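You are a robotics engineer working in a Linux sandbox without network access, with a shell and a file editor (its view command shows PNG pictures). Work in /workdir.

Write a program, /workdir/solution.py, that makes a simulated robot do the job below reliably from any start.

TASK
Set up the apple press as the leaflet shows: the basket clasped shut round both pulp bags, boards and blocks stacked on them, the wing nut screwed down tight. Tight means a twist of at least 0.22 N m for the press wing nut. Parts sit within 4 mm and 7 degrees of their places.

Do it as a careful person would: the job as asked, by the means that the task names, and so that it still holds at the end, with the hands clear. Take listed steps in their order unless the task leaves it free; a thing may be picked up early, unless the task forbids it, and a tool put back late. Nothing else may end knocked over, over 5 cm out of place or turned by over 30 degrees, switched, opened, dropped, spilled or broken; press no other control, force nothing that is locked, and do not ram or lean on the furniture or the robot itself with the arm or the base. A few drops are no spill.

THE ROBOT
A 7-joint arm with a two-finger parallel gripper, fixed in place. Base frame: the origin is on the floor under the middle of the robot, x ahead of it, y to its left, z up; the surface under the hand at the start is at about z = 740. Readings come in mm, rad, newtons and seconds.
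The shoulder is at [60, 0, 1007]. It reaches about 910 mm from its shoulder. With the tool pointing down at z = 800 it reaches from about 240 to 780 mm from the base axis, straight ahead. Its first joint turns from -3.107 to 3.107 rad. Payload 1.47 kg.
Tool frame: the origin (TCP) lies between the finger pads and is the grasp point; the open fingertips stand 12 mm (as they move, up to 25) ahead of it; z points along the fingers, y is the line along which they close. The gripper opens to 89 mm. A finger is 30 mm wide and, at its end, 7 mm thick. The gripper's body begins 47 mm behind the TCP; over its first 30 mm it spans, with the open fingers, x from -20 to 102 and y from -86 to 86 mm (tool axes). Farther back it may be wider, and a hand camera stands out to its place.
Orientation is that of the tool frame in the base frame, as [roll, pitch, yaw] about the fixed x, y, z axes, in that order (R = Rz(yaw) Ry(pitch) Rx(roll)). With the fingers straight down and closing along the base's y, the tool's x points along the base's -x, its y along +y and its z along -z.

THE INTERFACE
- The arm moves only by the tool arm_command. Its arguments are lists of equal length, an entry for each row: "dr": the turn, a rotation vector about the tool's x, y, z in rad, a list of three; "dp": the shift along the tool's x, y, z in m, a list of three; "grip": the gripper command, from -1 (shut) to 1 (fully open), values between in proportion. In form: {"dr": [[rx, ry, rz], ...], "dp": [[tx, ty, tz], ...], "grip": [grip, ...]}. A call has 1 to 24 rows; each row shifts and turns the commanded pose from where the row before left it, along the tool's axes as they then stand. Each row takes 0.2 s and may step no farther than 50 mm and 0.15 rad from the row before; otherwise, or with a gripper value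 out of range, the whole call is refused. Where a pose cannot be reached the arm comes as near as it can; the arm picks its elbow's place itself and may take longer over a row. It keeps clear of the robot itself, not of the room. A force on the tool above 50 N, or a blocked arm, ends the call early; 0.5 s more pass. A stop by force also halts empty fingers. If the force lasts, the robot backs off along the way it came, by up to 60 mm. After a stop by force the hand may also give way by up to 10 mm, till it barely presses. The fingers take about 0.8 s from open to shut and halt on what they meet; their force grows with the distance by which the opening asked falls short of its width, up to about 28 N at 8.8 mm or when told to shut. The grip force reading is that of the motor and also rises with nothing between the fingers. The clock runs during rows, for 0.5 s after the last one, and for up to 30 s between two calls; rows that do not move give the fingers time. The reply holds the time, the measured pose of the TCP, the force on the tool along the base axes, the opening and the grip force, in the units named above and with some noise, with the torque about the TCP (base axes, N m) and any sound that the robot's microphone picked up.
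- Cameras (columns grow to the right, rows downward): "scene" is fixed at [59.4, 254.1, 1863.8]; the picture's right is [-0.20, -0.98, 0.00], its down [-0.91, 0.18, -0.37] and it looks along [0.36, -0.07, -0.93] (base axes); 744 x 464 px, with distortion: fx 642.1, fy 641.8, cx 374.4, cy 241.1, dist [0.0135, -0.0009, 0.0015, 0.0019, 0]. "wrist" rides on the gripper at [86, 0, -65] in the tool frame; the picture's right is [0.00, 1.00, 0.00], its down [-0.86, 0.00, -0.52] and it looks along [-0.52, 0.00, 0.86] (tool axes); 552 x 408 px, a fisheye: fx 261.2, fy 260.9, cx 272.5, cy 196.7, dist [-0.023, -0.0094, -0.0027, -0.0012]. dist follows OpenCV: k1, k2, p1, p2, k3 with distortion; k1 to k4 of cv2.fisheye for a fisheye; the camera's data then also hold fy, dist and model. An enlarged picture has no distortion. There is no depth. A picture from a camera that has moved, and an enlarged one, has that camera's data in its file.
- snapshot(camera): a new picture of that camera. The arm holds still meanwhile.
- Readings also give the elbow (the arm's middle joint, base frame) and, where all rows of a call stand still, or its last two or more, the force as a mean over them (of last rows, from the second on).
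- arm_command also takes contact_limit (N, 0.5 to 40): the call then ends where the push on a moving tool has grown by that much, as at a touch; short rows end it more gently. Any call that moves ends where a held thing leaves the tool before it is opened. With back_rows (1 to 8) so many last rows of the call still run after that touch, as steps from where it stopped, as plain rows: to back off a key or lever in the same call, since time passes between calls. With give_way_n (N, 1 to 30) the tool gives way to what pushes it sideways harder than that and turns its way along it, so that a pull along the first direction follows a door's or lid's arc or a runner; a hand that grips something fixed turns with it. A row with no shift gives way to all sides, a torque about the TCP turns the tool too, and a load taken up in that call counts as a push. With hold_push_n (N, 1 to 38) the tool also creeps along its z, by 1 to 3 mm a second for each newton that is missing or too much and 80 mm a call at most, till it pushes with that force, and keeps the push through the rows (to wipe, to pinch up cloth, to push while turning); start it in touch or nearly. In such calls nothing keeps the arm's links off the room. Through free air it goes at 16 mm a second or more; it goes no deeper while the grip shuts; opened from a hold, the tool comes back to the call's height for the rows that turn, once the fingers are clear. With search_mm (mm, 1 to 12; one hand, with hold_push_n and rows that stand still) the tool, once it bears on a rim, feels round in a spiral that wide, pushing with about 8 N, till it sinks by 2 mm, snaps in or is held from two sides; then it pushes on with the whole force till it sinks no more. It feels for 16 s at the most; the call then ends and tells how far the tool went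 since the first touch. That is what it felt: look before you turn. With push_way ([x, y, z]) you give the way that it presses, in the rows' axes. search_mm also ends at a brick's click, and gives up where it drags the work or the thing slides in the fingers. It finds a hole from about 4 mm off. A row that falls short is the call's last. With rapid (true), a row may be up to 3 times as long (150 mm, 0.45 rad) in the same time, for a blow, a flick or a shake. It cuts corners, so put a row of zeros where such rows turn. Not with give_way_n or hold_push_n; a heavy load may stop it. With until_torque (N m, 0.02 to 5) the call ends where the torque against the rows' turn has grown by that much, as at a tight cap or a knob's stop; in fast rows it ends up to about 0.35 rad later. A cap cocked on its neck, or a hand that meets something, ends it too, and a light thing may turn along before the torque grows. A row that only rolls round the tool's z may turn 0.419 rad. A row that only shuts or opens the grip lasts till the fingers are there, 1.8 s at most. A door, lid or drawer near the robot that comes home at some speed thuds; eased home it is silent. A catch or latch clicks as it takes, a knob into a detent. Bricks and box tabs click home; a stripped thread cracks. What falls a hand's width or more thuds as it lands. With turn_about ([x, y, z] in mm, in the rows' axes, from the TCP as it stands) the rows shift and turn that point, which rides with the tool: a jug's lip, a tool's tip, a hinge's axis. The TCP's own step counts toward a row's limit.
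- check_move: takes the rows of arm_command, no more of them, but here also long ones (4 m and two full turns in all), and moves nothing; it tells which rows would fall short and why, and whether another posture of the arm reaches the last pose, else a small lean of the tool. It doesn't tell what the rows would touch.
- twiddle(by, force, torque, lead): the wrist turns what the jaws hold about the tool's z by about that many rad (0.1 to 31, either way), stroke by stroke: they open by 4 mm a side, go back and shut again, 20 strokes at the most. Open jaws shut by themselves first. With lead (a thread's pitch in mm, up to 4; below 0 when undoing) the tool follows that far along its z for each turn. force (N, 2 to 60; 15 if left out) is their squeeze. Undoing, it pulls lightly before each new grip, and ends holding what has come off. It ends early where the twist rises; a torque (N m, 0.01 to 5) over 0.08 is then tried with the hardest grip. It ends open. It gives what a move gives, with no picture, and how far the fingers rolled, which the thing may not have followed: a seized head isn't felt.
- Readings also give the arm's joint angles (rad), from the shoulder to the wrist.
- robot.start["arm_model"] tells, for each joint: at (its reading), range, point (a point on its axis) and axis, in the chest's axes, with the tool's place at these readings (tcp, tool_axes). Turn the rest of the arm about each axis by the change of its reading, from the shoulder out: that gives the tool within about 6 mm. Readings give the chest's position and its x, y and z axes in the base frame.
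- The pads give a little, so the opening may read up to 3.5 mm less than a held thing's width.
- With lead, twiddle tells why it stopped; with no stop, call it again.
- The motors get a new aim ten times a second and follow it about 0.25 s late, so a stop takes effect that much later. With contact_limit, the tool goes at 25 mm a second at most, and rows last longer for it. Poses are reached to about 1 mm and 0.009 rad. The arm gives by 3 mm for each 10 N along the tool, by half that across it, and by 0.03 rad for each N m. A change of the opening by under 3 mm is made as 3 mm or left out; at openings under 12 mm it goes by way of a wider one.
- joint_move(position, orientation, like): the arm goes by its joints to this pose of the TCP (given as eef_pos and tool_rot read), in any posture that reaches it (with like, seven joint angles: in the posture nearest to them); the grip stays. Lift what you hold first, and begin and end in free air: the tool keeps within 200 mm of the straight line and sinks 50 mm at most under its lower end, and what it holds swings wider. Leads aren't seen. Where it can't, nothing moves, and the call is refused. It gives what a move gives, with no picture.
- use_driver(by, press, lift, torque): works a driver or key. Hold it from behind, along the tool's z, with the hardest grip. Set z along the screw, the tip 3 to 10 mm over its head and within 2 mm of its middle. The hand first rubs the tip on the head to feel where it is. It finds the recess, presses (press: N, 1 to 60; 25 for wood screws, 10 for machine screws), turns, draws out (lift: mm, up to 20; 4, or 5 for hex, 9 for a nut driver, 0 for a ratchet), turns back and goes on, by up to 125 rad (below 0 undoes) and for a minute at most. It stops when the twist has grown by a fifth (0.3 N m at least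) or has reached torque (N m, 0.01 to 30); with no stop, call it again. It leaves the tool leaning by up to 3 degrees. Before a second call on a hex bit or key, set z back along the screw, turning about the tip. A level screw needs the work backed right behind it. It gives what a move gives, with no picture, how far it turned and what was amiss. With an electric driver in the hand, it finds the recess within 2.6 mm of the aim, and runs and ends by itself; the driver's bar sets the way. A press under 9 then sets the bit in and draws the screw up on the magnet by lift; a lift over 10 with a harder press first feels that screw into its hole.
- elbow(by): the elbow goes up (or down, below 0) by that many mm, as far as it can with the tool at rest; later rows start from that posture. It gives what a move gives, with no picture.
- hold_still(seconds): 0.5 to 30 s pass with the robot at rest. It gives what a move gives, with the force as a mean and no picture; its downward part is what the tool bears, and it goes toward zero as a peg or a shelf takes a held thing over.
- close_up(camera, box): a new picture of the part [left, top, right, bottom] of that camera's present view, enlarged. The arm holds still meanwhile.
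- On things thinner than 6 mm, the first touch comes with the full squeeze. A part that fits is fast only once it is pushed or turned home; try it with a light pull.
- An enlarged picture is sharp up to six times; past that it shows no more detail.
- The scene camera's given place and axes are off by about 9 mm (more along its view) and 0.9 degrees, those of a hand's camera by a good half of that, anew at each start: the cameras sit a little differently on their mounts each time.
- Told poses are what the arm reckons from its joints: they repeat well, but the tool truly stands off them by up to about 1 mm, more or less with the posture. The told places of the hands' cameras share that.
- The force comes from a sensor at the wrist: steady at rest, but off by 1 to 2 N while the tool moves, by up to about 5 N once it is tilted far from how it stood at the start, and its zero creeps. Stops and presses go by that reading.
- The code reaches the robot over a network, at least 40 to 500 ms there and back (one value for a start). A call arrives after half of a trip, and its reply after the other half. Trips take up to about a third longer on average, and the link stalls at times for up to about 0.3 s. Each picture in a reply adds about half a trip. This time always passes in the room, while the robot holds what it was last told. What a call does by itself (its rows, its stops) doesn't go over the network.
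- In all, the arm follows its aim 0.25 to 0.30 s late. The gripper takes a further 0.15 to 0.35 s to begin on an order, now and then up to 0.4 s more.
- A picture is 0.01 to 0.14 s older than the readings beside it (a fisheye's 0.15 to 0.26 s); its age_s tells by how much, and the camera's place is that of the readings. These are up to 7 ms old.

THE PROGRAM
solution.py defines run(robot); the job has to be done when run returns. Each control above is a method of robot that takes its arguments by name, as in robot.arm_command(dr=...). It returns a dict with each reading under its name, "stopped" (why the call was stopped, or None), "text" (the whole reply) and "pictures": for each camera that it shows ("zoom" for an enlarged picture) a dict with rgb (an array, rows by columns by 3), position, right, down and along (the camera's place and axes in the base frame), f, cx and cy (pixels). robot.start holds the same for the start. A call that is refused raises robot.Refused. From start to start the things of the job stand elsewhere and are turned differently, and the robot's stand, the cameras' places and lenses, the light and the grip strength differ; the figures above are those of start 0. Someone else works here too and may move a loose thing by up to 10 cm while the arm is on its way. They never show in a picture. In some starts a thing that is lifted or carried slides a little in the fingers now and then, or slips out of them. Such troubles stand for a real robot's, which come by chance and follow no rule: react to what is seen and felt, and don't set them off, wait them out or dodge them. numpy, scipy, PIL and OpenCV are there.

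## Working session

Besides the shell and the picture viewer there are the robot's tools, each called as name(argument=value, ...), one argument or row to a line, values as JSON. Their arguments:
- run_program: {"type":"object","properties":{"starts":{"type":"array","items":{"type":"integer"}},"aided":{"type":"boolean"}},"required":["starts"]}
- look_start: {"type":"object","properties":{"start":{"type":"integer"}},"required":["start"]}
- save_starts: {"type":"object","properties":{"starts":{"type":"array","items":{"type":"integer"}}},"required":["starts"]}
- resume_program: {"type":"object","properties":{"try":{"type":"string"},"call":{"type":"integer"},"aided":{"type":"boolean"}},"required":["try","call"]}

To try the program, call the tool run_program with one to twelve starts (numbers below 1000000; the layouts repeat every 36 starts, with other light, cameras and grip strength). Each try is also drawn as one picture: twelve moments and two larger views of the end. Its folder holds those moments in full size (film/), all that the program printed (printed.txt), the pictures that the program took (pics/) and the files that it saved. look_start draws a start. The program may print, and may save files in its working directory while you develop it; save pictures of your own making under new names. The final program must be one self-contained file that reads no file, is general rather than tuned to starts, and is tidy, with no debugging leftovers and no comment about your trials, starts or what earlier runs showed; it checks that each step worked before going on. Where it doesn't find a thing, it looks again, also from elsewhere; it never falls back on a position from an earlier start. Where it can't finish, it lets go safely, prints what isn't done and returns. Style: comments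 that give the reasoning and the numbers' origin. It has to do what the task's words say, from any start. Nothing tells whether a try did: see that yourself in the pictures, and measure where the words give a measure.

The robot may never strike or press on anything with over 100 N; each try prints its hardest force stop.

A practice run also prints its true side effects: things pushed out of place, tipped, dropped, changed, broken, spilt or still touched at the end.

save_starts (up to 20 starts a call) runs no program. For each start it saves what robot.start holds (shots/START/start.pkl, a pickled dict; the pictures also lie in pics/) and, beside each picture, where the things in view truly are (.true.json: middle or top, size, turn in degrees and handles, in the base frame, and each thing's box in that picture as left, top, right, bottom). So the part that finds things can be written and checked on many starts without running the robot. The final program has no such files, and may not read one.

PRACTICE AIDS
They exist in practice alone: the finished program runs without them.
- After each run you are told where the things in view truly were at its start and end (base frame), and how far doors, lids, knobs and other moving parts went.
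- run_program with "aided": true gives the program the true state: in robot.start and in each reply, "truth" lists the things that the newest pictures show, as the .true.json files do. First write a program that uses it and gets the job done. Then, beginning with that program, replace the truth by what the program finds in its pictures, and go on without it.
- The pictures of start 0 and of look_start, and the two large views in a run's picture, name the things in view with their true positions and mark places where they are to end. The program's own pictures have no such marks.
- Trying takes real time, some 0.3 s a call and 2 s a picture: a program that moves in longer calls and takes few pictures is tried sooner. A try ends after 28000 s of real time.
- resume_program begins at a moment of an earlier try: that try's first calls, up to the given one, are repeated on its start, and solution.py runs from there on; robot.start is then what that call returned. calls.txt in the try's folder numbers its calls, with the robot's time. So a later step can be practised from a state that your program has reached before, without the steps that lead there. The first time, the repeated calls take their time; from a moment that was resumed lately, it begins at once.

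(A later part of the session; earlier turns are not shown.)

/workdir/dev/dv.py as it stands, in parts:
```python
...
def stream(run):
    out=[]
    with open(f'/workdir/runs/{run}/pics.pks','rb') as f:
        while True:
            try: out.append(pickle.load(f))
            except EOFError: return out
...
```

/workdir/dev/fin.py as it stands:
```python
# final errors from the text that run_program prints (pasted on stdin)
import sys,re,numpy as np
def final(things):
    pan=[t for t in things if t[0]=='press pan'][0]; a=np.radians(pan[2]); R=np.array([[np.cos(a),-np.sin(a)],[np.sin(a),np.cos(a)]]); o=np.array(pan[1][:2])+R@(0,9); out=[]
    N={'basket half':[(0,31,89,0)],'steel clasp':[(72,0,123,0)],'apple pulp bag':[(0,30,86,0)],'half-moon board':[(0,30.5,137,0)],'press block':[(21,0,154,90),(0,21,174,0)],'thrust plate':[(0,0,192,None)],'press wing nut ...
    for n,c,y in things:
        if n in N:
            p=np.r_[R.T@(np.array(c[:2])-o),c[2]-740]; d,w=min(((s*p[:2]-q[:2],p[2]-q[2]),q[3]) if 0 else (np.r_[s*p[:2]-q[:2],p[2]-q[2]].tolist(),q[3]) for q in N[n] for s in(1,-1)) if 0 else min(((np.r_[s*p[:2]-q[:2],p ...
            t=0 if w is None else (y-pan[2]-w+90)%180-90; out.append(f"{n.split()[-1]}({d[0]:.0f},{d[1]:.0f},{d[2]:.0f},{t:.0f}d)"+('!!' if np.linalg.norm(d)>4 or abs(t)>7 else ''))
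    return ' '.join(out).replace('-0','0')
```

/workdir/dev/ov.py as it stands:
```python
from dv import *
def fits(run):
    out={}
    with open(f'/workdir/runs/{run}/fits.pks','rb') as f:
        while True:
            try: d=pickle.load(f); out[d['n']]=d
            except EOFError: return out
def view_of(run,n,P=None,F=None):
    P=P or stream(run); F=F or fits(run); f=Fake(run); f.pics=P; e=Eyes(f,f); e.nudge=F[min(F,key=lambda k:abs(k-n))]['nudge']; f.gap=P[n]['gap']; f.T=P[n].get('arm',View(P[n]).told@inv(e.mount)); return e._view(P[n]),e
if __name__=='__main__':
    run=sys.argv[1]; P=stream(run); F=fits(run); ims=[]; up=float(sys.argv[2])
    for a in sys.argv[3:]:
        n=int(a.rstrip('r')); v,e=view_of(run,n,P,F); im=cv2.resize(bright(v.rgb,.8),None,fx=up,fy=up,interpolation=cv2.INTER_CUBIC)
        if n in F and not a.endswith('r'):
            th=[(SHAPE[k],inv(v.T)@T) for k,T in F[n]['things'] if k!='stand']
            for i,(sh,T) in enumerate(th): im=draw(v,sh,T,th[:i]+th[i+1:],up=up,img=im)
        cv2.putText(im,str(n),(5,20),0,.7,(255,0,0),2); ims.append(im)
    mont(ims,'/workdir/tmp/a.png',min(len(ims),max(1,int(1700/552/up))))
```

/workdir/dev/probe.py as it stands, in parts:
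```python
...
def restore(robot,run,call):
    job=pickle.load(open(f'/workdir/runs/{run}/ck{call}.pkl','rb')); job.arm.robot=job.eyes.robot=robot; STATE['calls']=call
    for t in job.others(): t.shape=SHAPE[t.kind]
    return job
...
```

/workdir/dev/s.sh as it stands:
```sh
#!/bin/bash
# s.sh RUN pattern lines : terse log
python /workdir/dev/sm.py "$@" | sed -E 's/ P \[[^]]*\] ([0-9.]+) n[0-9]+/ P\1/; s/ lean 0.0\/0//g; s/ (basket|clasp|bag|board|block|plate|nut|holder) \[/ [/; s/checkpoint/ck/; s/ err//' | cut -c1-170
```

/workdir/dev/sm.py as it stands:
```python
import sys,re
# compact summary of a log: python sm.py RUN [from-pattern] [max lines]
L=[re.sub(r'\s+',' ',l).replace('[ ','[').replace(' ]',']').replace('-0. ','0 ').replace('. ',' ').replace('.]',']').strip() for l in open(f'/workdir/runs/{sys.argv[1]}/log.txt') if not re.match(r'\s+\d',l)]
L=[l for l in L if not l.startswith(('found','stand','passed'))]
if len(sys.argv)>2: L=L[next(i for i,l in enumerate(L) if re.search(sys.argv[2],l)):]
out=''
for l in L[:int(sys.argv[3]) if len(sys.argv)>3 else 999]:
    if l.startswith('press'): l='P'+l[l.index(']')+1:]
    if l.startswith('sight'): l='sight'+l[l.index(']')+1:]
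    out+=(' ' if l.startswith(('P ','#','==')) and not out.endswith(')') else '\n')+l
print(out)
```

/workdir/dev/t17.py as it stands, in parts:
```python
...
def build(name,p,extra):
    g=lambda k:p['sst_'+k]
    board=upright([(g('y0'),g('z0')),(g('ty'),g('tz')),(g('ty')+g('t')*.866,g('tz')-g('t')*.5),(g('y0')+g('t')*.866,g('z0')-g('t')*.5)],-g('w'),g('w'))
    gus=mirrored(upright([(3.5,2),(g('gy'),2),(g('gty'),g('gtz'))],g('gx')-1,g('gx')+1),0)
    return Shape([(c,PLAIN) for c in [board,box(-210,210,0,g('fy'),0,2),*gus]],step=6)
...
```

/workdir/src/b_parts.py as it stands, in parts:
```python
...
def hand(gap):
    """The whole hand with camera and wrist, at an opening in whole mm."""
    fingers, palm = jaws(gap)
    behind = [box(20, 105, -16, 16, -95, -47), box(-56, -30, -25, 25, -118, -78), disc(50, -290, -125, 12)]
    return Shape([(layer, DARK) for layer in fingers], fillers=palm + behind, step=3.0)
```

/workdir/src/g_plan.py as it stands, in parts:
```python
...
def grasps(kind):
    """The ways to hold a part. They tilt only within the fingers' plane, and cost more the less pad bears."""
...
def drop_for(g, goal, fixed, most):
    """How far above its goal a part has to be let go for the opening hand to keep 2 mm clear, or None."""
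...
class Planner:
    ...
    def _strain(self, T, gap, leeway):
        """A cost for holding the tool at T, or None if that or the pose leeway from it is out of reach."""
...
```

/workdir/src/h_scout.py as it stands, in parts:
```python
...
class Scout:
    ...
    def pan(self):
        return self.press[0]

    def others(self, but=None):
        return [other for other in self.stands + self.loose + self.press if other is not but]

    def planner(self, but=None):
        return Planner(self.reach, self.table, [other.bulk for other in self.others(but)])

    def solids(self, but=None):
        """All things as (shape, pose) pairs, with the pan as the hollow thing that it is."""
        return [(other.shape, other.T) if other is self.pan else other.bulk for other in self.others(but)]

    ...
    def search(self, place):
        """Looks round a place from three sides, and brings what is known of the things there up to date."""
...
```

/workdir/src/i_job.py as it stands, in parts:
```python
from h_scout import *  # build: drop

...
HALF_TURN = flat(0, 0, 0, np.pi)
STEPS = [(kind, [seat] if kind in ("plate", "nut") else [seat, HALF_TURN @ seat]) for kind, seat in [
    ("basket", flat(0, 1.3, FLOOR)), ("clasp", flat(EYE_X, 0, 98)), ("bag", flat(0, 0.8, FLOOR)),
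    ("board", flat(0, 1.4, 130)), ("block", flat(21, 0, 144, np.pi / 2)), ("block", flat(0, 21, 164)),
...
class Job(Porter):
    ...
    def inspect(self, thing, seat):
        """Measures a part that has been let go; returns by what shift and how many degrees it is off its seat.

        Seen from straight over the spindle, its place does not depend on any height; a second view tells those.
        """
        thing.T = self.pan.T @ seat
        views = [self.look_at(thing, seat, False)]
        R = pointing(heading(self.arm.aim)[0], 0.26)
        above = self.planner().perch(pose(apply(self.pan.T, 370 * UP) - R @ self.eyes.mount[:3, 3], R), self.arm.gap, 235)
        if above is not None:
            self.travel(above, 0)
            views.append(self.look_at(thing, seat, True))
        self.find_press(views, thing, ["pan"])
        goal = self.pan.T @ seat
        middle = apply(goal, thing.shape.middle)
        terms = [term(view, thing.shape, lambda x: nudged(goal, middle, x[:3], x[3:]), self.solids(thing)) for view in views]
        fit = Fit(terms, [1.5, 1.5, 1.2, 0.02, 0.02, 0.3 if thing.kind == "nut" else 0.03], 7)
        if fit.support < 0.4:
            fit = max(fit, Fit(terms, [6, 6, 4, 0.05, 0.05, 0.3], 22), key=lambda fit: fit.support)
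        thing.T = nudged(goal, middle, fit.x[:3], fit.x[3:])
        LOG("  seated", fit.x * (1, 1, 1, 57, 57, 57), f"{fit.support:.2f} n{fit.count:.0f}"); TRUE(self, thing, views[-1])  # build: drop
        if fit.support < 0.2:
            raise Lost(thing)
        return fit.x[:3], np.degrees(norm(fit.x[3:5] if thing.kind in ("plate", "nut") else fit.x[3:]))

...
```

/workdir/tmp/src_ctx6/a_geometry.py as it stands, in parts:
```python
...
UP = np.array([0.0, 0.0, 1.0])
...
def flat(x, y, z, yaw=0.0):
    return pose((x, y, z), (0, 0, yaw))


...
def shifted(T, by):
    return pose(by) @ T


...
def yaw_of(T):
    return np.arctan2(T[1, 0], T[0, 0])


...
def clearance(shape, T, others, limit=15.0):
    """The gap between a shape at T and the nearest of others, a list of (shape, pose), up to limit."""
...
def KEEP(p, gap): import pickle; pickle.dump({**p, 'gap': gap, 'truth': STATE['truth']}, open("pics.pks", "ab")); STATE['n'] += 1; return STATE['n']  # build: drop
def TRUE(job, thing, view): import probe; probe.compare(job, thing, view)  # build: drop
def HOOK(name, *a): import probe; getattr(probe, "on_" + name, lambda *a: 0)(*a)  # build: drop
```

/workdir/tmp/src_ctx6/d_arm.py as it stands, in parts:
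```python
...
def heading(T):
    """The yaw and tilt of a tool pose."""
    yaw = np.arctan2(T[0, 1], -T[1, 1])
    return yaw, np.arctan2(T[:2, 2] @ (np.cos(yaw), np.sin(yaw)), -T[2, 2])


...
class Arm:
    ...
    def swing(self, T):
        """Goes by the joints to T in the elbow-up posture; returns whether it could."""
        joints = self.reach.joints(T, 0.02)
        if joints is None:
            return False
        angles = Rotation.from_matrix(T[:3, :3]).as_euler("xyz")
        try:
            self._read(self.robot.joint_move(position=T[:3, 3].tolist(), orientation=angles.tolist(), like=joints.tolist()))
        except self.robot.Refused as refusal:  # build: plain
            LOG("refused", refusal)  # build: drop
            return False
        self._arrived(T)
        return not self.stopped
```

```bash
cd /workdir; export OMP_NUM_THREADS=1; dev/s.sh 030_start18 "== clasp" 48 | grep -v "^sight" | cut -c1-150
```

```text
 == clasp cost 0.0 drop 0 [67.8 8] [-8.4 8] [-3.5 0 64.8] P0.42
held [0 0.3 -0.6 -0.1 1.8 -0.1] 0.59 n537 P0.66 #56 [1.1 0 1.2] y-0.1 lean 1.6/3 pan [0.5 0.1 0.1] y0.6
held [0 0 0.2 -0.1 -0.2 0.2] 0.51 n764 P0.54 #57 [0 -0.5 0.8] y-0.7 lean 0.2/2 pan [-0.2 0.2 0] y0.6
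lowered [-1.1 0.1 1.3] drop 0.0 True P0.61
seated [0 -0.2 4.7 -1.4 1.4 1.1] 0.36 n850 #59 [2.2 -0.2 5] y0.6 lean 2.0/0 pan [0.9 0.2 0.7] y0.5
held [-0.8 0.1 2.5 0 -0.8 0.3] 0.50 n757 P0.55 #60 [1.5 -0.3 3.6] y-0.9 lean 2.3/1 pan [-1.1 0.4 -1.1] y0.7
lowered [0.9 -0.1 4.7] drop 0.0 True
held [-1.1 0.2 1.2 0.2 0.6 0.2] 0.51 n779 P0.48 #61 [0.3 -0.2 1.6] y-0.6 lean 1.0/2 pan [-1.3 0.7 -1.5] y0.8
lowered [-0.2 -0.9 3.6] drop 0.0 True
held [-0.2 0.1 0.1 0.1 0.3 -0.2] 0.49 n793 P0.49 #62 [1.1 -0.3 1.8] y0.1 lean 0.4/1 pan [-1.4 1.1 -1.8] y0.6
lowered [0.2 -0.1 3.6] drop 0.0 True
held [-0.4 0 0.4 0 0.1 0.1] 0.50 n791 P0.43 #63 [-0.2 -0.6 1.1] y-0.5 lean 0.1/1 pan [-1.7 1.6 -1.7] y0.6
lowered [-0.1 0.4 3.2] drop 0.0 True P0.62
seated [-1.9 2.5 -4.5 0.9 -1.5 -0.5] 0.39 n598 #65 [0.5 0 -4.3] y-1.0 lean 1.8/0 pan [0.9 -0.3 0.6] y0.5
held [0.9 0.4 -0.5 -0.3 -2.4 -0.1] 0.50 n711 P0.55 #66 [0.2 -0.6 0.5] y-0.7 lean 1.4/1 pan [-1 1.5 -0.9] y0.5
lowered [-1 -0.3 1.8] drop 0.0 True P0.66
seated [-1.7 0.9 0.8 -0.5 -1.3 0.7] 0.36 n827 #68 [0.6 -0.2 1] y0.2 lean 1.4/0 pan [1 0.1 0.7] y0.5
ck 207 == clasp cost 0.1 drop 0 [-111.9 -8] [-8.5 -8] [-3.5 0 64.8] P0.57
```

```bash
cd /workdir/dev; export OMP_NUM_THREADS=1; grep -n "err bag" ../runs/030_start18/log.txt | sed -n 6,12p | cut -c1-110; python ov.py 030_start18 1 58r 59 65 91 93 103
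```

```text
344:    #84 err bag [ 0.7  0.4 -0.4] y-0.9 lean 0.1/0
351:    #86 err bag [ 0.7 -0.9  0.2] y-0.9 lean 0.2/0 pan [ 0.2  0.9 -0.7] y0.4 lean 0.0/0
355:    #87 err bag [ 1.1 -1.5  0.1] y-0.7 lean 0.6/0 pan [ 0.4  0.6 -1.2] y0.4 lean 0.0/0
367:    #89 err bag [ 1.4 -1.4  0.4] y0.1 lean 1.0/0 pan [ 1.  -0.   0.2] y0.6 lean 0.0/0
377:    #91 err bag [-0.7 -2.2  0.4] y-0.3 lean 0.2/0 pan [ 0.7 -0.3  0.2] y0.7 lean 0.0/0
385:    #92 err bag [-1.1  0.4 -0.4] y0.8 lean 0.0/0
388:    #93 err bag [-1.  -0.8 -0.4] y0.4 lean 0.0/0
```

View /workdir/tmp/a.png

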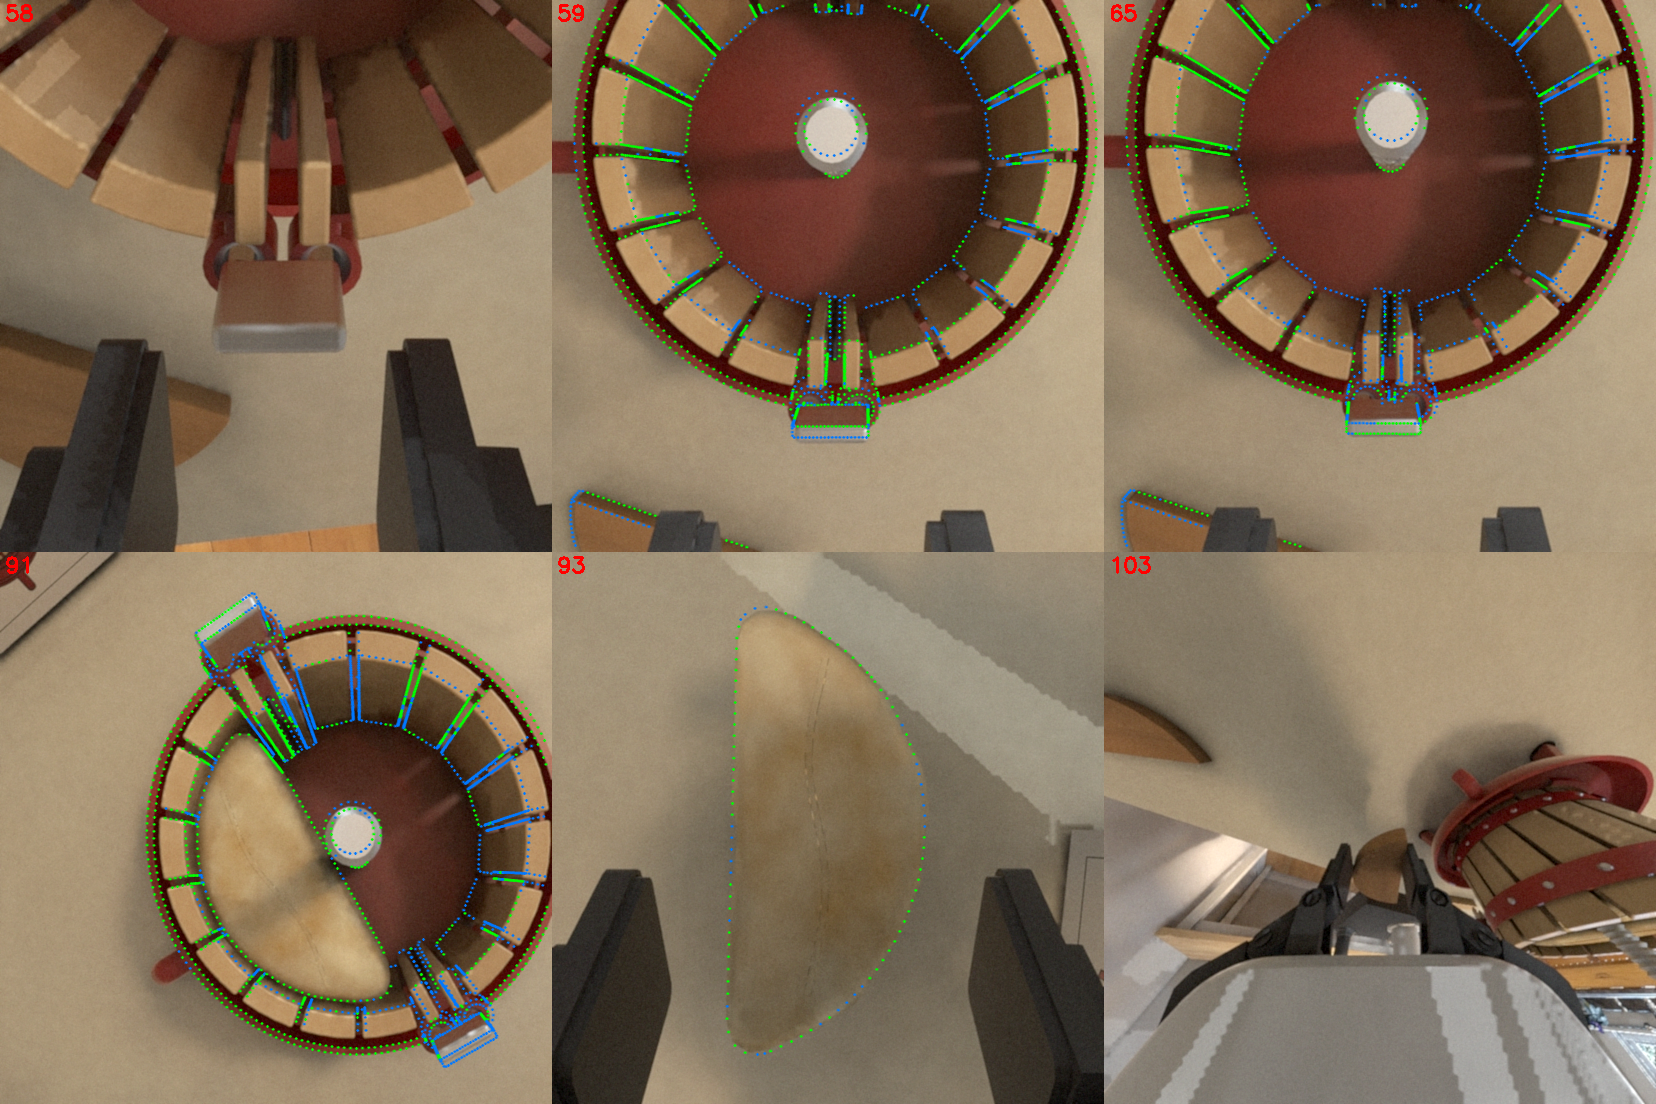

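```bash
cd /workdir; python - <<'E'
def sub(f,a,b,n=1):
    s=open(f).read(); assert s.count(a)==n,(f,a,s.count(a)); open(f,'w').write(s.replace(a,b))
J='src/i_job.py'
sub(J,'''            fit = max(fit, Fit(terms, [6, 6, 4, 0.05, 0.05, 0.3], 22), key=lambda fit: fit.support)
''','''            # With so much freedom a model matches a little better by chance, which must not count.
            wide = Fit(terms, [6, 6, 4, 0.05, 0.05, 0.3], 22)
            LOG("  wide", round(fit.support, 2), round(wide.support, 2), wide.x)  # build: drop
            fit = wide if wide.support > fit.support + 0.1 else fit
''')
sub(J,'("bag", flat(0, 0.8, FLOOR))','("bag", flat(0, 0.3, FLOOR))')
E
cat > dev/build.py <<'E'
"""python dev/build.py OUT : concatenates src/ into one file without the practice-only lines"""
import glob,re,sys,ast
HEAD='''"""Sets up an apple press as its leaflet shows.

The hand camera is calibrated on the fingers and on the press pan, and a sweep of the table finds the
parts by colour and by matching edge models. Then, in the leaflet's order, each part is looked at,
gripped, measured in the hand together with its seat, lowered by touch and inspected: basket halves,
clasps, pulp bags, boards, two layers of blocks, thrust plate and wing nut, which is tightened by its
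measured twist. A part that slips out or has been moved is searched for and taken again.

Lengths are in mm and angles in rad, unless said otherwise.
"""
'''
out=[]
for f in sorted(glob.glob('/workdir/src/?_*.py')):
    lines=[]
    for l in open(f).read().split('\n'):
        if l.endswith('# build: plain'): l=re.sub(r' as \w+:.*',':',l)
        elif l.endswith('# build: drop'):
            m=re.match(r'(.*\S); (TRUE|HOOK)\(.*',l)
            if m and not m.group(1).lstrip().startswith('LOG'): l=m.group(1)
            else: continue
        elif re.match(r'\s*(TRUE|HOOK|LOG)\(',l): raise SystemExit('unmarked: '+l)
        lines.append(l)
    out.append('\n'.join(lines).strip('\n'))
text=HEAD+'\n'+'\n\n\n'.join(out)+'\n'
assert not re.search(r'\b(LOG|TRUE|HOOK|KEEP|STATE|build:)',text),re.findall(r'.*\b(?:LOG|TRUE|HOOK|KEEP|STATE|build:).*',text)
ast.parse(text); open(sys.argv[1],'w').write(text); print(text.count('\n'),'lines, longest',max(map(len,text.split('\n'))))
E
python dev/build.py tmp/built.py; python -c "
import runpy,time; t=time.time(); runpy.run_path('tmp/built.py'); print(time.time()-t)"; grep -n "^    *$" tmp/built.py | head -3; awk 'length>125' tmp/built.py | wc -l
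```

```text
2004 lines, longest 138
0.9984359741210938
5
```

run_program(
  starts=[1,3,4,5],
  aided=true,
)

```text
start 1: the program ran to its end; ended at 399 s after 156 calls; force stops 0; side effects: none; picture: runs/031_start1/film.png
truly, at the start (base frame, mm): press pan middle [389.0, 531.0, 847.0], turned -45.0 degrees; basket half middle [189.0, 625.0, 787.0], turned -29.0 degrees; steel clasp middle [615.0, 281.0, 769.0], turned -27.0 degrees; apple pulp bag middle [173.0, 824.0, 784.0], turned 51.0 degrees; half-moon board middle [257.0, 368.0, 747.0], turned -38.0 degrees; basket half middle [248.0, 716.0, 787.0], turned -40.0 degrees; steel clasp middle [660.0, 258.0, 769.0], turned -27.0 degrees; apple pulp bag middle [31.0, 661.0, 784.0], turned 58.0 degrees; half-moon board middle [85.0, 540.0, 747.0], turned 154.0 degrees; press block middle [591.0, 168.0, 750.0], turned -126.0 degrees; press block middle [546.0, 327.0, 750.0], turned -117.0 degrees; press block middle [339.0, 391.0, 750.0], turned -45.0 degrees; press block middle [731.0, 154.0, 750.0], turned 122.0 degrees; thrust plate middle [538.0, 441.0, 748.0], turned 121.0 degrees; press wing nut middle [412.0, 245.0, 752.0], turned 99.0 degrees
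truly, at the end (base frame, mm): press pan middle [389.0, 531.0, 847.0], turned -45.0 degrees; basket half middle [374.0, 513.0, 829.0], turned 136.0 degrees; steel clasp middle [615.0, 281.0, 769.0], turned -27.0 degrees; apple pulp bag middle [173.0, 824.0, 784.0], turned 51.0 degrees; half-moon board middle [257.0, 368.0, 747.0], turned -38.0 degrees; basket half middle [246.0, 717.0, 787.0], turned -31.0 degrees; steel clasp middle [660.0, 258.0, 769.0], turned -27.0 degrees; apple pulp bag middle [31.0, 661.0, 784.0], turned 58.0 degrees; half-moon board middle [85.0, 540.0, 747.0], turned 154.0 degrees; press block middle [591.0, 168.0, 750.0], turned -126.0 degrees; press block middle [546.0, 327.0, 750.0], turned -117.0 degrees; press block middle [339.0, 391.0, 750.0], turned -45.0 degrees; press block middle [731.0, 154.0, 750.0], turned 122.0 degrees; thrust plate middle [538.0, 441.0, 748.0], turned 121.0 degrees; press wing nut middle [412.0, 245.0, 752.0], turned 99.0 degrees
Stopped, since a basket would not go into its place.
FINAL half(-2,1,0,1d) clasp(265,-26,-94,18d)!! bag(-360,15,-42,-84d)!! board(-22,187,-130,7d)!! half(-233,-10,-42,14d)!! clasp(313,-10,-94,18d)!! bag(345,140,-42,-77d)!! board(221,187,-130,19d)!! block(379,-123,-144,9d)!! block(234,-42,-144,18d)!! block(43,-143,-144,-90d)!! block(487,-34,-144,77d)!! plate(169,33,-184,0d)!! nut(218,-195,-200,0d)!!
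Not done: 1 x basket not in place
Not done: 2 x clasp not in place
Not done: 2 x bag not in place
Not done: 2 x board not in place
Not done: 2 x block not in place
Not done: 2 x block not in place
Not done: 1 x plate not in place
Not done: 1 x nut not in place

start 3: the program ran to its end; ended at 1188 s after 494 calls; force stops 0; side effects: none; picture: runs/031_start3/film.png
truly, at the start (base frame, mm): press pan middle [542.0, 55.0, 847.0], turned -91.0 degrees; basket half middle [371.0, 253.0, 787.0], turned -95.0 degrees; steel clasp middle [531.0, -367.0, 769.0], turned -95.0 degrees; apple pulp bag middle [604.0, 464.0, 784.0], turned -132.0 degrees; half-moon board middle [324.0, 40.0, 747.0], turned -78.0 degrees; basket half middle [514.0, 284.0, 787.0], turned -70.0 degrees; steel clasp middle [526.0, -417.0, 769.0], turned -95.0 degrees; apple pulp bag middle [489.0, 476.0, 784.0], turned -96.0 degrees; half-moon board middle [348.0, 460.0, 747.0], turned 54.0 degrees; press block middle [591.0, -165.0, 750.0], turned -67.0 degrees; press block middle [399.0, -35.0, 750.0], turned -85.0 degrees; press block middle [335.0, -140.0, 750.0], turned -67.0 degrees; press block middle [377.0, -426.0, 750.0], turned 68.0 degrees; thrust plate middle [484.0, -158.0, 748.0], turned 161.0 degrees; press wing nut middle [365.0, -277.0, 752.0], turned -13.0 degrees
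truly, at the end (base frame, mm): press pan middle [542.0, 55.0, 847.0], turned -91.0 degrees; basket half middle [582.0, 53.0, 829.0], turned -91.0 degrees; steel clasp middle [548.0, -17.0, 863.0], turned -96.0 degrees; apple pulp bag middle [579.0, 54.0, 826.0], turned -89.0 degrees; half-moon board middle [581.0, 54.0, 877.0], turned -91.0 degrees; basket half middle [518.0, 56.0, 829.0], turned 89.0 degrees; steel clasp middle [552.0, 126.0, 863.0], turned -99.0 degrees; apple pulp bag middle [520.0, 55.0, 826.0], turned 86.0 degrees; half-moon board middle [519.0, 55.0, 877.0], turned 88.0 degrees; press block middle [549.0, 34.0, 894.0], turned 179.0 degrees; press block middle [551.0, 76.0, 894.0], turned 178.0 degrees; press block middle [528.0, 57.0, 914.0], turned -92.0 degrees; press block middle [570.0, 54.0, 914.0], turned -92.0 degrees; thrust plate middle [550.0, 55.0, 932.0], turned -114.0 degrees; press wing nut middle [551.0, 55.0, 952.0], turned 67.0 degrees
FINAL half(1,0,0,0d) clasp(0,-2,0,-5d) bag(0,-2,0,2d) board(0,0,0,0d) half(1,2,0,0d) clasp(-1,0,0,-8d)!! bag(0,1,0,-3d) board(0,1,0,-1d) block(0,-2,0,0d) block(0,0,0,-1d) block(2,2,0,-1d) block(1,-2,0,-1d) plate(0,-1,0,0d) nut(0,0,0,0d)

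start 4: the program ran to its end; ended at 1310 s after 517 calls; force stops 0; side effects: none; picture: runs/031_start4/film.png
truly, at the start (base frame, mm): press pan middle [537.0, 7.0, 847.0], turned -94.0 degrees; basket half middle [448.0, 201.0, 787.0], turned -85.0 degrees; steel clasp middle [538.0, -308.0, 769.0], turned -85.0 degrees; apple pulp bag middle [507.0, 426.0, 784.0], turned 81.0 degrees; half-moon board middle [287.0, 148.0, 747.0], turned 91.0 degrees; basket half middle [555.0, 258.0, 787.0], turned -73.0 degrees; steel clasp middle [543.0, -358.0, 769.0], turned -85.0 degrees; apple pulp bag middle [396.0, 439.0, 784.0], turned -123.0 degrees; half-moon board middle [367.0, 300.0, 747.0], turned -85.0 degrees; press block middle [508.0, -184.0, 750.0], turned 132.0 degrees; press block middle [351.0, -104.0, 750.0], turned -9.0 degrees; press block middle [401.0, -199.0, 750.0], turned 23.0 degrees; press block middle [619.0, -161.0, 750.0], turned -82.0 degrees; thrust plate middle [337.0, -3.0, 748.0], turned 84.0 degrees; press wing nut middle [443.0, -390.0, 752.0], turned 128.0 degrees; leaflet middle [778.0, 318.0, 873.0], turned -89.0 degrees
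truly, at the end (base frame, mm): press pan middle [537.0, 7.0, 847.0], turned -94.0 degrees; basket half middle [514.0, 8.0, 829.0], turned 86.0 degrees; steel clasp middle [551.0, 78.0, 863.0], turned 89.0 degrees; apple pulp bag middle [518.0, 8.0, 826.0], turned 85.0 degrees; half-moon board middle [576.0, 5.0, 877.0], turned -94.0 degrees; basket half middle [578.0, 5.0, 829.0], turned -94.0 degrees; steel clasp middle [541.0, -65.0, 863.0], turned 87.0 degrees; apple pulp bag middle [578.0, 6.0, 826.0], turned -96.0 degrees; half-moon board middle [515.0, 7.0, 877.0], turned 86.0 degrees; press block middle [545.0, -14.0, 894.0], turned 177.0 degrees; press block middle [525.0, 9.0, 914.0], turned 86.0 degrees; press block middle [566.0, 5.0, 914.0], turned 86.0 degrees; press block middle [547.0, 28.0, 894.0], turned 177.0 degrees; thrust plate middle [546.0, 7.0, 932.0], turned 167.0 degrees; press wing nut middle [546.0, 7.0, 952.0], turned -120.0 degrees
FINAL half(-1,1,0,0d) clasp(0,0,0,3d) bag(0,-2,0,-1d) board(-1,0,0,0d) half(-1,1,0,0d) clasp(0,0,0,1d) bag(-2,2,0,-2d) board(-2,0,0,0d) block(-1,0,0,1d) block(1,0,0,0d) block(0,-1,0,0d) block(1,0,0,1d) plate(-1,0,0,0d) nut(-1,0,0,0d)

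start 5: the program ran to its end; ended at 302 s after 119 calls; force stops 0; side effects: none; picture: runs/031_start5/film.png
truly, at the start (base frame, mm): press pan middle [410.0, 428.0, 847.0], turned -135.0 degrees; basket half middle [180.0, 512.0, 787.0], turned -39.0 degrees; steel clasp middle [682.0, 255.0, 769.0], turned -62.0 degrees; half-moon board middle [161.0, 399.0, 747.0], turned -29.0 degrees; basket half middle [271.0, 652.0, 787.0], turned 117.0 degrees; steel clasp middle [706.0, 211.0, 769.0], turned -62.0 degrees; half-moon board middle [-18.0, 581.0, 747.0], turned 75.0 degrees; press block middle [413.0, 237.0, 750.0], turned -136.0 degrees; press block middle [498.0, 158.0, 750.0], turned -22.0 degrees; press block middle [622.0, 106.0, 750.0], turned 124.0 degrees; press block middle [836.0, 125.0, 750.0], turned -179.0 degrees; thrust plate middle [530.0, 294.0, 748.0], turned -102.0 degrees; press wing nut middle [273.0, 264.0, 752.0], turned 156.0 degrees
truly, at the end (base frame, mm): press pan middle [410.0, 428.0, 847.0], turned -135.0 degrees; basket half middle [393.0, 444.0, 829.0], turned 45.0 degrees; steel clasp middle [365.0, 369.0, 863.0], turned 45.0 degrees; apple pulp bag middle [83.0, 823.0, 784.0], turned 25.0 degrees; half-moon board middle [161.0, 399.0, 747.0], turned -29.0 degrees; basket half middle [438.0, 399.0, 829.0], turned -134.0 degrees; steel clasp middle [706.0, 211.0, 769.0], turned -62.0 degrees; apple pulp bag middle [107.0, 672.0, 784.0], turned -126.0 degrees; half-moon board middle [-18.0, 581.0, 747.0], turned 75.0 degrees; press block middle [413.0, 237.0, 750.0], turned -136.0 degrees; press block middle [498.0, 158.0, 750.0], turned -22.0 degrees; press block middle [622.0, 106.0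, 750.0], turned 124.0 degrees; press block middle [836.0, 125.0, 750.0], turned -179.0 degrees; thrust plate middle [530.0, 294.0, 748.0], turned -102.0 degrees; press wing nut middle [273.0, 264.0, 752.0], turned 156.0 degrees
Stopped, since no way to take the clasp was found.
FINAL half(-1,1,0,0d) clasp(2,1,0,0d) bag(48,490,-42,-20d)!! board(-197,134,-130,-74d)!! half(1,0,0,1d) clasp(-16,-354,-94,73d)!! bag(-42,366,-42,9d)!! board(-194,389,-130,30d)!! block(112,128,-144,89d)!! block(108,244,-144,23d)!! block(78,348,-164,79d)!! block(-87,485,-164,-44d)!! plate(10,171,-184,0d)!! nut(213,10,-200,0d)!!
Not done: 1 x clasp not in place
Not done: 2 x bag not in place
Not done: 2 x board not in place
Not done: 2 x block not in place
Not done: 2 x block not in place
Not done: 1 x plate not in place
Not done: 1 x nut not in place
```

```bash
cd /workdir; export OMP_NUM_THREADS=1
python dev/ev.py 031_start1 031_start3 031_start4 031_start5; dev/s.sh 031_start1 "== basket" 24 | cut -c1-150; grep -E "^pan|^fingers" runs/031_start1/log.txt
```

```text
031_start1 PAN PAN PAN |basket hh (2,0,0,0d s0.6) |basket hh RIM21 h RIM23 hh RIM22 hh RIM23 hh RIM9 hh RIM5 hh RIM6 hh RIM6 hh RIM10
031_start3 PAN PAN PAN |basket hh (1,0,-1,0d s0.6) |basket hh h RIM5 h (1,0,-1,0d s0.6) |clasp H(2,0,-3d s0.54) h (-1,1,0,0d s0.5) |clasp hh (0,-1,-1,-1d s0.5) 
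|bag hh (-2,-3,0,2d s0.5) nudge3.0 (-1,0,1,2d s0.6) |bag hh (-1,4,0,-3d s0.6) nudge3.7 (0,1,1,-3d s0.6) |board hh h h (-2,0,0,0d s0.7) |board hh h (0,-1,0,0d s0.8) 
|block hh (0,0,-1,0d s0.8) |block hh (-1,1,0,0d s0.8) |block hh (0,1,1,0d s0.6) |block hh (0,0,-1,0d s0.6) 
|plate hh (0,0,-1,0d s0.6) |nut hh sssssssssss 0.06 0.09 0.17 0.15 0.19 0.15 0.18 0.22 0.09 0.21 0.18 0.2 0.19 0.19 0.15 0.17 0.26 0.15 0.27 0.26 0.28 0.35 (1,0,-1,1d s0.7)
031_start4 PAN PAN PAN |basket hh (1,0,-1,0d s0.6) |basket hh (0,1,0,0d s0.6) |clasp H(1,0,-3d s0.66) h (0,0,-1,0d s0.6) |clasp H(1,1,-3d s0.66) h (0,0,2,0d s0.5) 
|bag hh (3,-4,-1,-1d s0.6) nudge-4.3 (3,-2,0,-1d s0.7) |bag hh h (0,-3,0,-2d s0.6) nudge2.9 (2,0,1,-2d s0.6) |board hh (-1,1,1,0d s0.7) |board sight c0.0 s0.05 LOST board |board hh (0,-1,0,0d s0.7) 
|block hh (-1,0,-1,0d s0.7) |block hh (-1,0,-1,0d s0.7) |block hh (1,0,0,0d s0.7) |block SLIP block LOST block |block H(0,1,-3d s0.8) h (0,-1,-1,0d s0.7) 
|plate hh (0,-1,-1,0d s0.7) |nut hh sssssssssss 0.13 0.1 0.17 0.17 0.13 0.16 0.15 0.18 0.18 0.06 0.14 0.18 0.07 0.28 0.24 0.28 0.31 0.09 0.11 0.3 0.26 0.12 0.23 0.34 (0,0,-1,1d s0.7)
031_start5 PAN PAN PAN |basket hh h (0,0,0,0d s0.5) |basket H(-0,5,-2d s0.53) h RIM8 h (-1,0,0,0d s0.5) |clasp H(2,4,-3d s0.57) h (-1,-2,0,0d s0.5)
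 == basket cost 0.1 drop 0 [150.9 15] [-44.9 15] [6.5 58 98.1] P0.45
sight [-0.6 -2.3 0] 0.87 0.47 #17 [-2.2 -1 -0.6] y0.2
sight [1.5 0.3 0] 0.72 0.66 #18 [-0.7 -0.8 -0.6] y0.1
resting [1.7 -0.1 0.8] [-0.1 0.2 1.6] 0.62 #19 [0.3 -0.5 -0.6] y0.2 lean 0.1/1 P0.53
held [-0.3 -0.5 0.5 -0.2 0.2 0.1] 0.70 n155 P0.47 #21 [0.5 1.1 -1.3] y-0.2 lean 0.5/1 pan [0.6 0.6 -1.7] y0.0
held [0 0 0.4 -0.1 0.5 0.1] 0.73 n213 P0.55 #22 [0.7 1.3 -1.7] y-0.3 lean 0.6/1 pan [0.4 0.8 -1.1] y0.0
lowered [0.7 -0.6 -0.5] drop 0.0 True P0.65
seated [1.5 -0.1 -0.1 -0.2 0 -0] 0.63 n1048 #24 [0.1 0.3 -0.2] y0.1 lean 0.3/0 pan [0.1 0 -0.1] y0.1
ck 64
ck 81 == basket cost 0.8 drop 0 [118.5 30] [114.1 30] [32.4 49.7 95.6] P0.48
sight [-1.1 -0.8 0] 0.80 0.44
fingers [-1.2  2.8  5.1] [ 0.   1.3 -2.3] 0.58
pan [-1.1  3.1  5.2] [ 0.6  1.  -2.1] f -0.15 [395.5 537.4 740. ] 72.7 0.64
pan [-1.1  3.2  4.9] [ 0.7  1.  -2.2] f 0.05 [395.6 537.4 739.4] 72.7 0.63
pan [-1.1  3.1  4.9] [ 0.7  1.  -2.3] f 0.06 [395.6 537.4 739.4] 135.1 0.65
```

```bash
cd /workdir; export OMP_NUM_THREADS=1; dev/s.sh 031_start1 "checkpoint 64" 28 | cut -c1-150; grep -n -A8 "checkpoint 64" runs/031_start1/log.txt | head -5 | cut -c1-150; cd dev; python ov.py 031_start1 1 30 31 33 34 41 43
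```

```text
ck 64
ck 81 == basket cost 0.8 drop 0 [118.5 30] [114.1 30] [32.4 49.7 95.6] P0.48
sight [-1.1 -0.8 0] 0.80 0.44 #33 [-1.7 -0.1 -0.6] y0.3
sight [0.9 -0.7 0] 0.77 0.64 #34 [-0.9 -0.8 -0.6] y0.4
resting [0.8 -2.6 -1] [0.1 -0.2 0.9] 0.22 #35 [-3.1 1.2 -0.6] y-6.9 lean 0.0/1 P0.66
held [-0.2 -0.1 -0.2 -0.2 -0.1 0.1] 0.66 n92 P0.51 #37 [-2.8 1.1 -1.2] y-7.2 lean 0.4/1 pan [0.5 0 -0.8] y0.0
held [0 0 0.4 0.1 0.2 0.1] 0.69 n133 P0.48 #38 [-3.4 0.8 -1] y-7.0 lean 0.4/1 pan [0.3 -0.4 -0.6] y0.2
lowered [0.3 -1 21.4] drop 0.0 True
held [0.2 -0.2 0.2 0.2 1.2 0.4] 0.67 n134 P0.45 #39 [-3.5 0.4 -1.3] y-6.7 lean 0.8/1 pan [0.3 -0.4 -0.4] y0.3
lowered [-0.2 0 22.7] drop 0.0 True
held [0.5 0 0.2 0.2 1.9 0.2] 0.62 n134 P0.47 #40 [-3.3 0.6 -1.4] y-6.9 lean 1.5/2 pan [0.4 -0.6 -0.5] y0.2
held [-0.1 0 0.3 -0.1 0.2 0] 0.62 n132 P0.46 #41 [-3 0.5 -1] y-7.1 lean 0.2/1 pan [0.3 -0.4 -0.3] y0.2
82:checkpoint 64
83-    209.7 [  85.2  348.7 1101.4] F [-0.1 -0.5 -0.2] T [ 8. -1.  0.] gap 15.7 q3,7 [ 0.  -0.1]  
84-    211.1 [  85.3  348.7 1101.2] F [-0.  -0.6 -0.1] T [ 8. -1.  1.] gap 15.7 q3,7 [ 0.  -0.1]  
85-    216.7 [ 244.3  475.4 1101.2] F [ 1.1 -0.4 -0.6] T [10.  7. 10.] gap 15.7 q3,7 [ 0. -0.]  
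86-    222.2 [ 277.6  274.6 1100.5] F [ 1.3  0.3 -0.7] T [-1. 13.  6.] gap 15.7 q3,7 [-0.  0.]  
```

View /workdir/tmp/a.png

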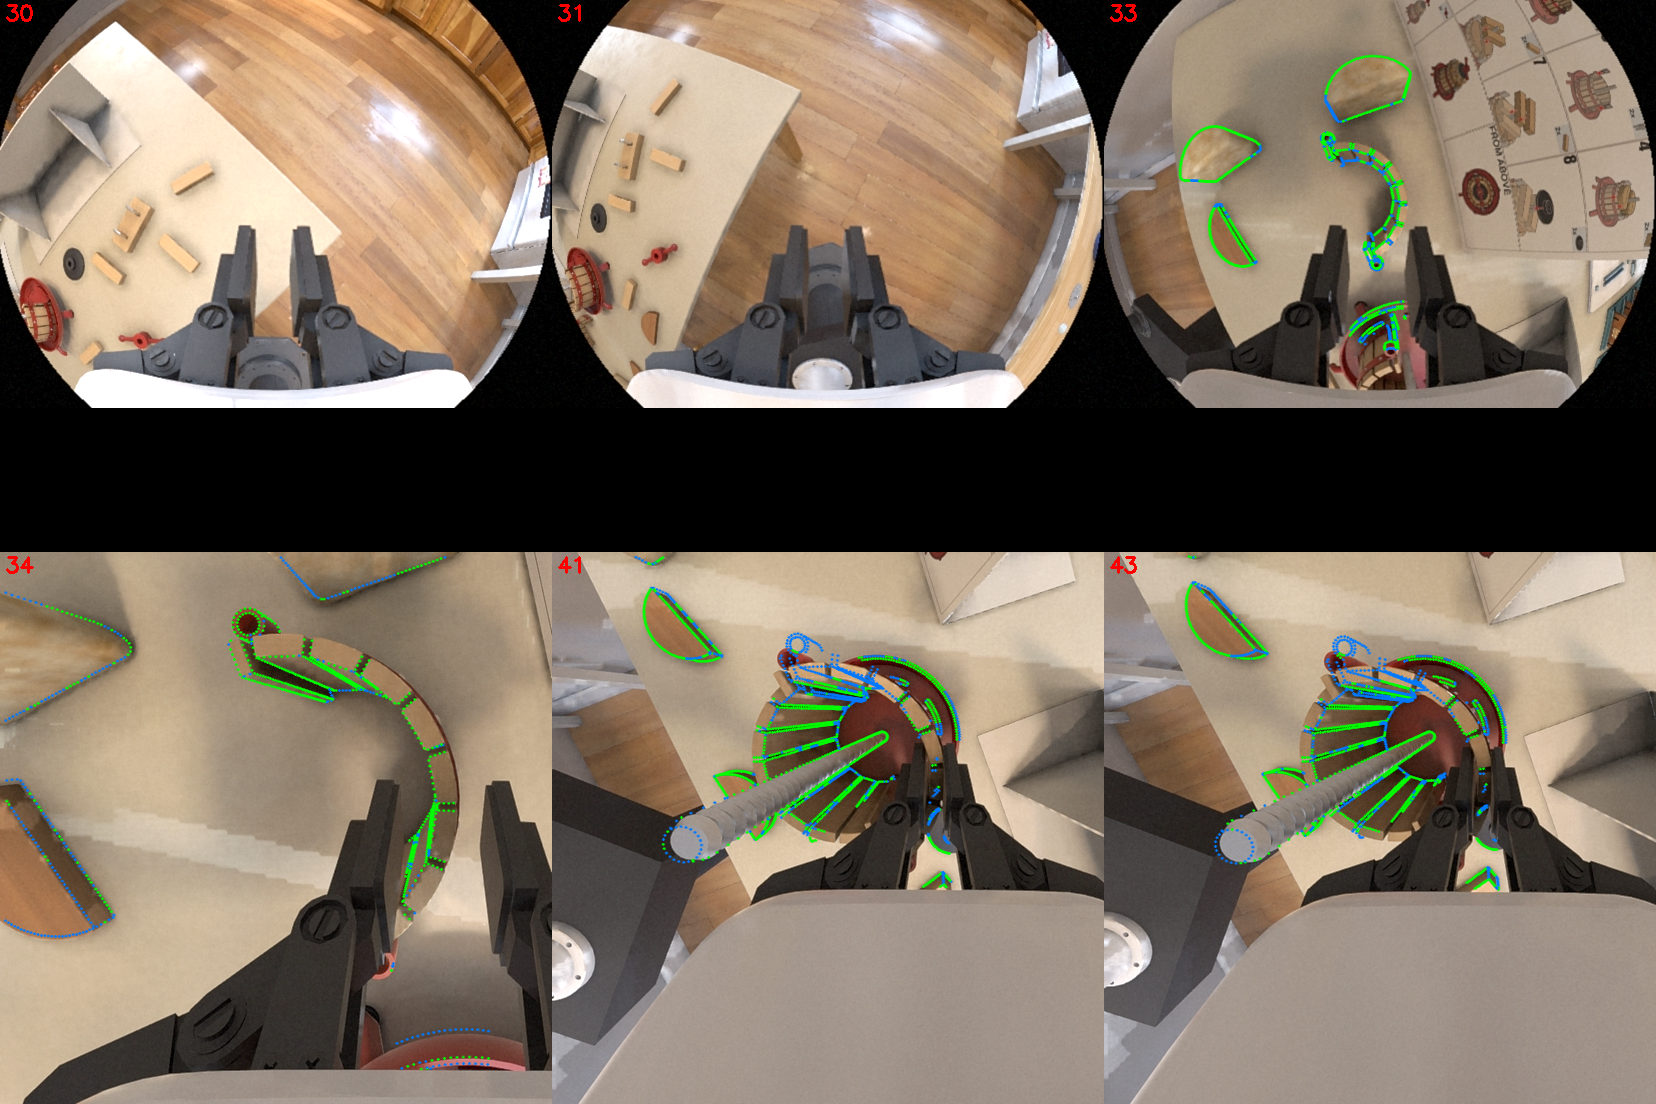

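```bash
cd /workdir/dev; export OMP_NUM_THREADS=1; cat > hist.py <<'E'
from dv import *
import ov,re
from fin import final
run=sys.argv[1]; P=stream(run); last=None; keys=sys.argv[2].split(',')
tag={}; cur=''
for l in open(f'/workdir/runs/{run}/log.txt'):
    if l.startswith('=='): cur=l.split()[1]
    if 'nudge' in l: cur+='+n'
    for n in re.findall(r'#(\d+) err',l): tag[int(n)]=cur
for n,p in enumerate(P):
    tr=p['truth']
    if n in tag and tr and any(t['name']=='press pan' for t in tr):
        s=[w for w in final([(t['name'],t['centre'],t['yaw']) for t in tr]).split() if w.split('(')[0] in keys and max(abs(int(x)) for x in re.findall(r'-?\d+',w)[:3])<8]
        if s!=last and len(s)>=int(sys.argv[3]): print(n,tag[n],*s); last=s
E
python hist.py 031_start3 half,clasp 4 | head -24
cat > t22.py <<'E'
from dv import *
import i_job,probe,ov,glob,re
from i_job import *
run='031_start5'; c=max(int(re.findall(r'ck(\d+)',f)[0]) for f in glob.glob(f'/workdir/runs/{run}/ck*.pkl'))
job=probe.restore(None,run,c); t=[t for t in job.loose if t.kind=='clasp'][0]; pl=job.planner(t); print(c,t.middle,[(s.T[:3,3],np.degrees(yaw_of(s.T))) for s in job.stands],job.steps[1][1][0][:3,3])
goal=job.pan.T@job.steps[1][1][0]
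for g in grasps('clasp'):
    T=t.T@g.T; cl={}
    for o in job.others(t): 
        c=min(clearance(hand(34),shifted(T,u*UP),[o.bulk],9) for u in (0,20,45))
        if c<9: cl[o.kind]=round(float(c))
    s=pl._strain(T,20,30*UP)
    if s is not None: print(np.degrees(heading(T)).round(),cl,round(s,1),[(pl._strain(G@g.T,20,35*UP) is not None,drop_for(g,G,job.solids(t),0)) for G in (goal,goal@HALF_TURN)])
E
python t22.py
```

```text
48 clasp half(0,1,0,0d) clasp(0,-2,0,0d) half(1,2,0,0d) clasp(-1,0,0,-1d)
56 bag half(1,1,0,0d) clasp(1,-1,0,-5d) half(1,2,0,0d) clasp(-1,0,0,-7d)
66 bag half(1,1,0,0d) clasp(0,-1,0,-5d) half(1,2,0,0d) clasp(-1,0,0,-7d)
76 board half(1,1,0,0d) clasp(0,-1,0,-5d) half(1,2,0,0d) clasp(-1,0,0,-8d)!!
135 nut half(1,0,0,0d) clasp(0,-2,0,-5d) half(1,2,0,0d) clasp(-1,0,0,-8d)!!
117 [705.6 212.1 768.6] [(array([802.4, 504.6, 740. ]), np.float64(135.0787328730105)), (array([320.2, 738.9, 740. ]), np.float64(-46.10195879365636))] [72.  0. 98.]
[-62.  -0.] {} 0.0 [(True, None), (False, None)]
[-62.   8.] {} 0.0 [(True, None), (False, 0.0)]
[-62.  -8.] {} 0.3 [(True, None), (False, None)]
[-62.  15.] {} 0.1 [(True, None), (False, 0.0)]
[-62. -15.] {} 1.0 [(False, None), (False, None)]
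[-62.  22.] {} 0.1 [(True, None), (False, None)]
[-62. -22.] {} 1.8 [(False, None), (False, None)]
[-62.  30.] {'holder': 3} 0.3 [(True, None), (False, None)]
[-62.  38.] {'stand': 1, 'holder': 1} 0.4 [(True, None), (False, None)]
[-62.  45.] {'stand': -6, 'holder': -1} 0.6 [(True, None), (False, None)]
[-62.  52.] {'stand': -9, 'holder': -3} 0.8 [(True, None), (False, None)]
[-62.  60.] {'stand': -3, 'holder': -4} 1.5 [(True, None), (False, None)]
[118.  -0.] {} 0.0 [(False, None), (True, None)]
[118.   8.] {} 0.3 [(False, 0.0), (True, None)]
[118.  -8.] {} 0.1 [(False, None), (True, None)]
[118.  15.] {} 0.8 [(False, 0.0), (True, None)]
[118. -15.] {} 0.2 [(False, None), (False, None)]
[118.  22.] {} 1.5 [(False, None), (True, None)]
[118. -22.] {} 0.4 [(False, None), (False, None)]
[118. -30.] {'holder': 3} 0.8 [(False, None), (False, None)]
[118. -38.] {'stand': 1, 'holder': 1} 1.3 [(True, None), (False, None)]
[118. -45.] {'stand': -6, 'holder': -1} 1.9 [(False, None), (False, None)]
```

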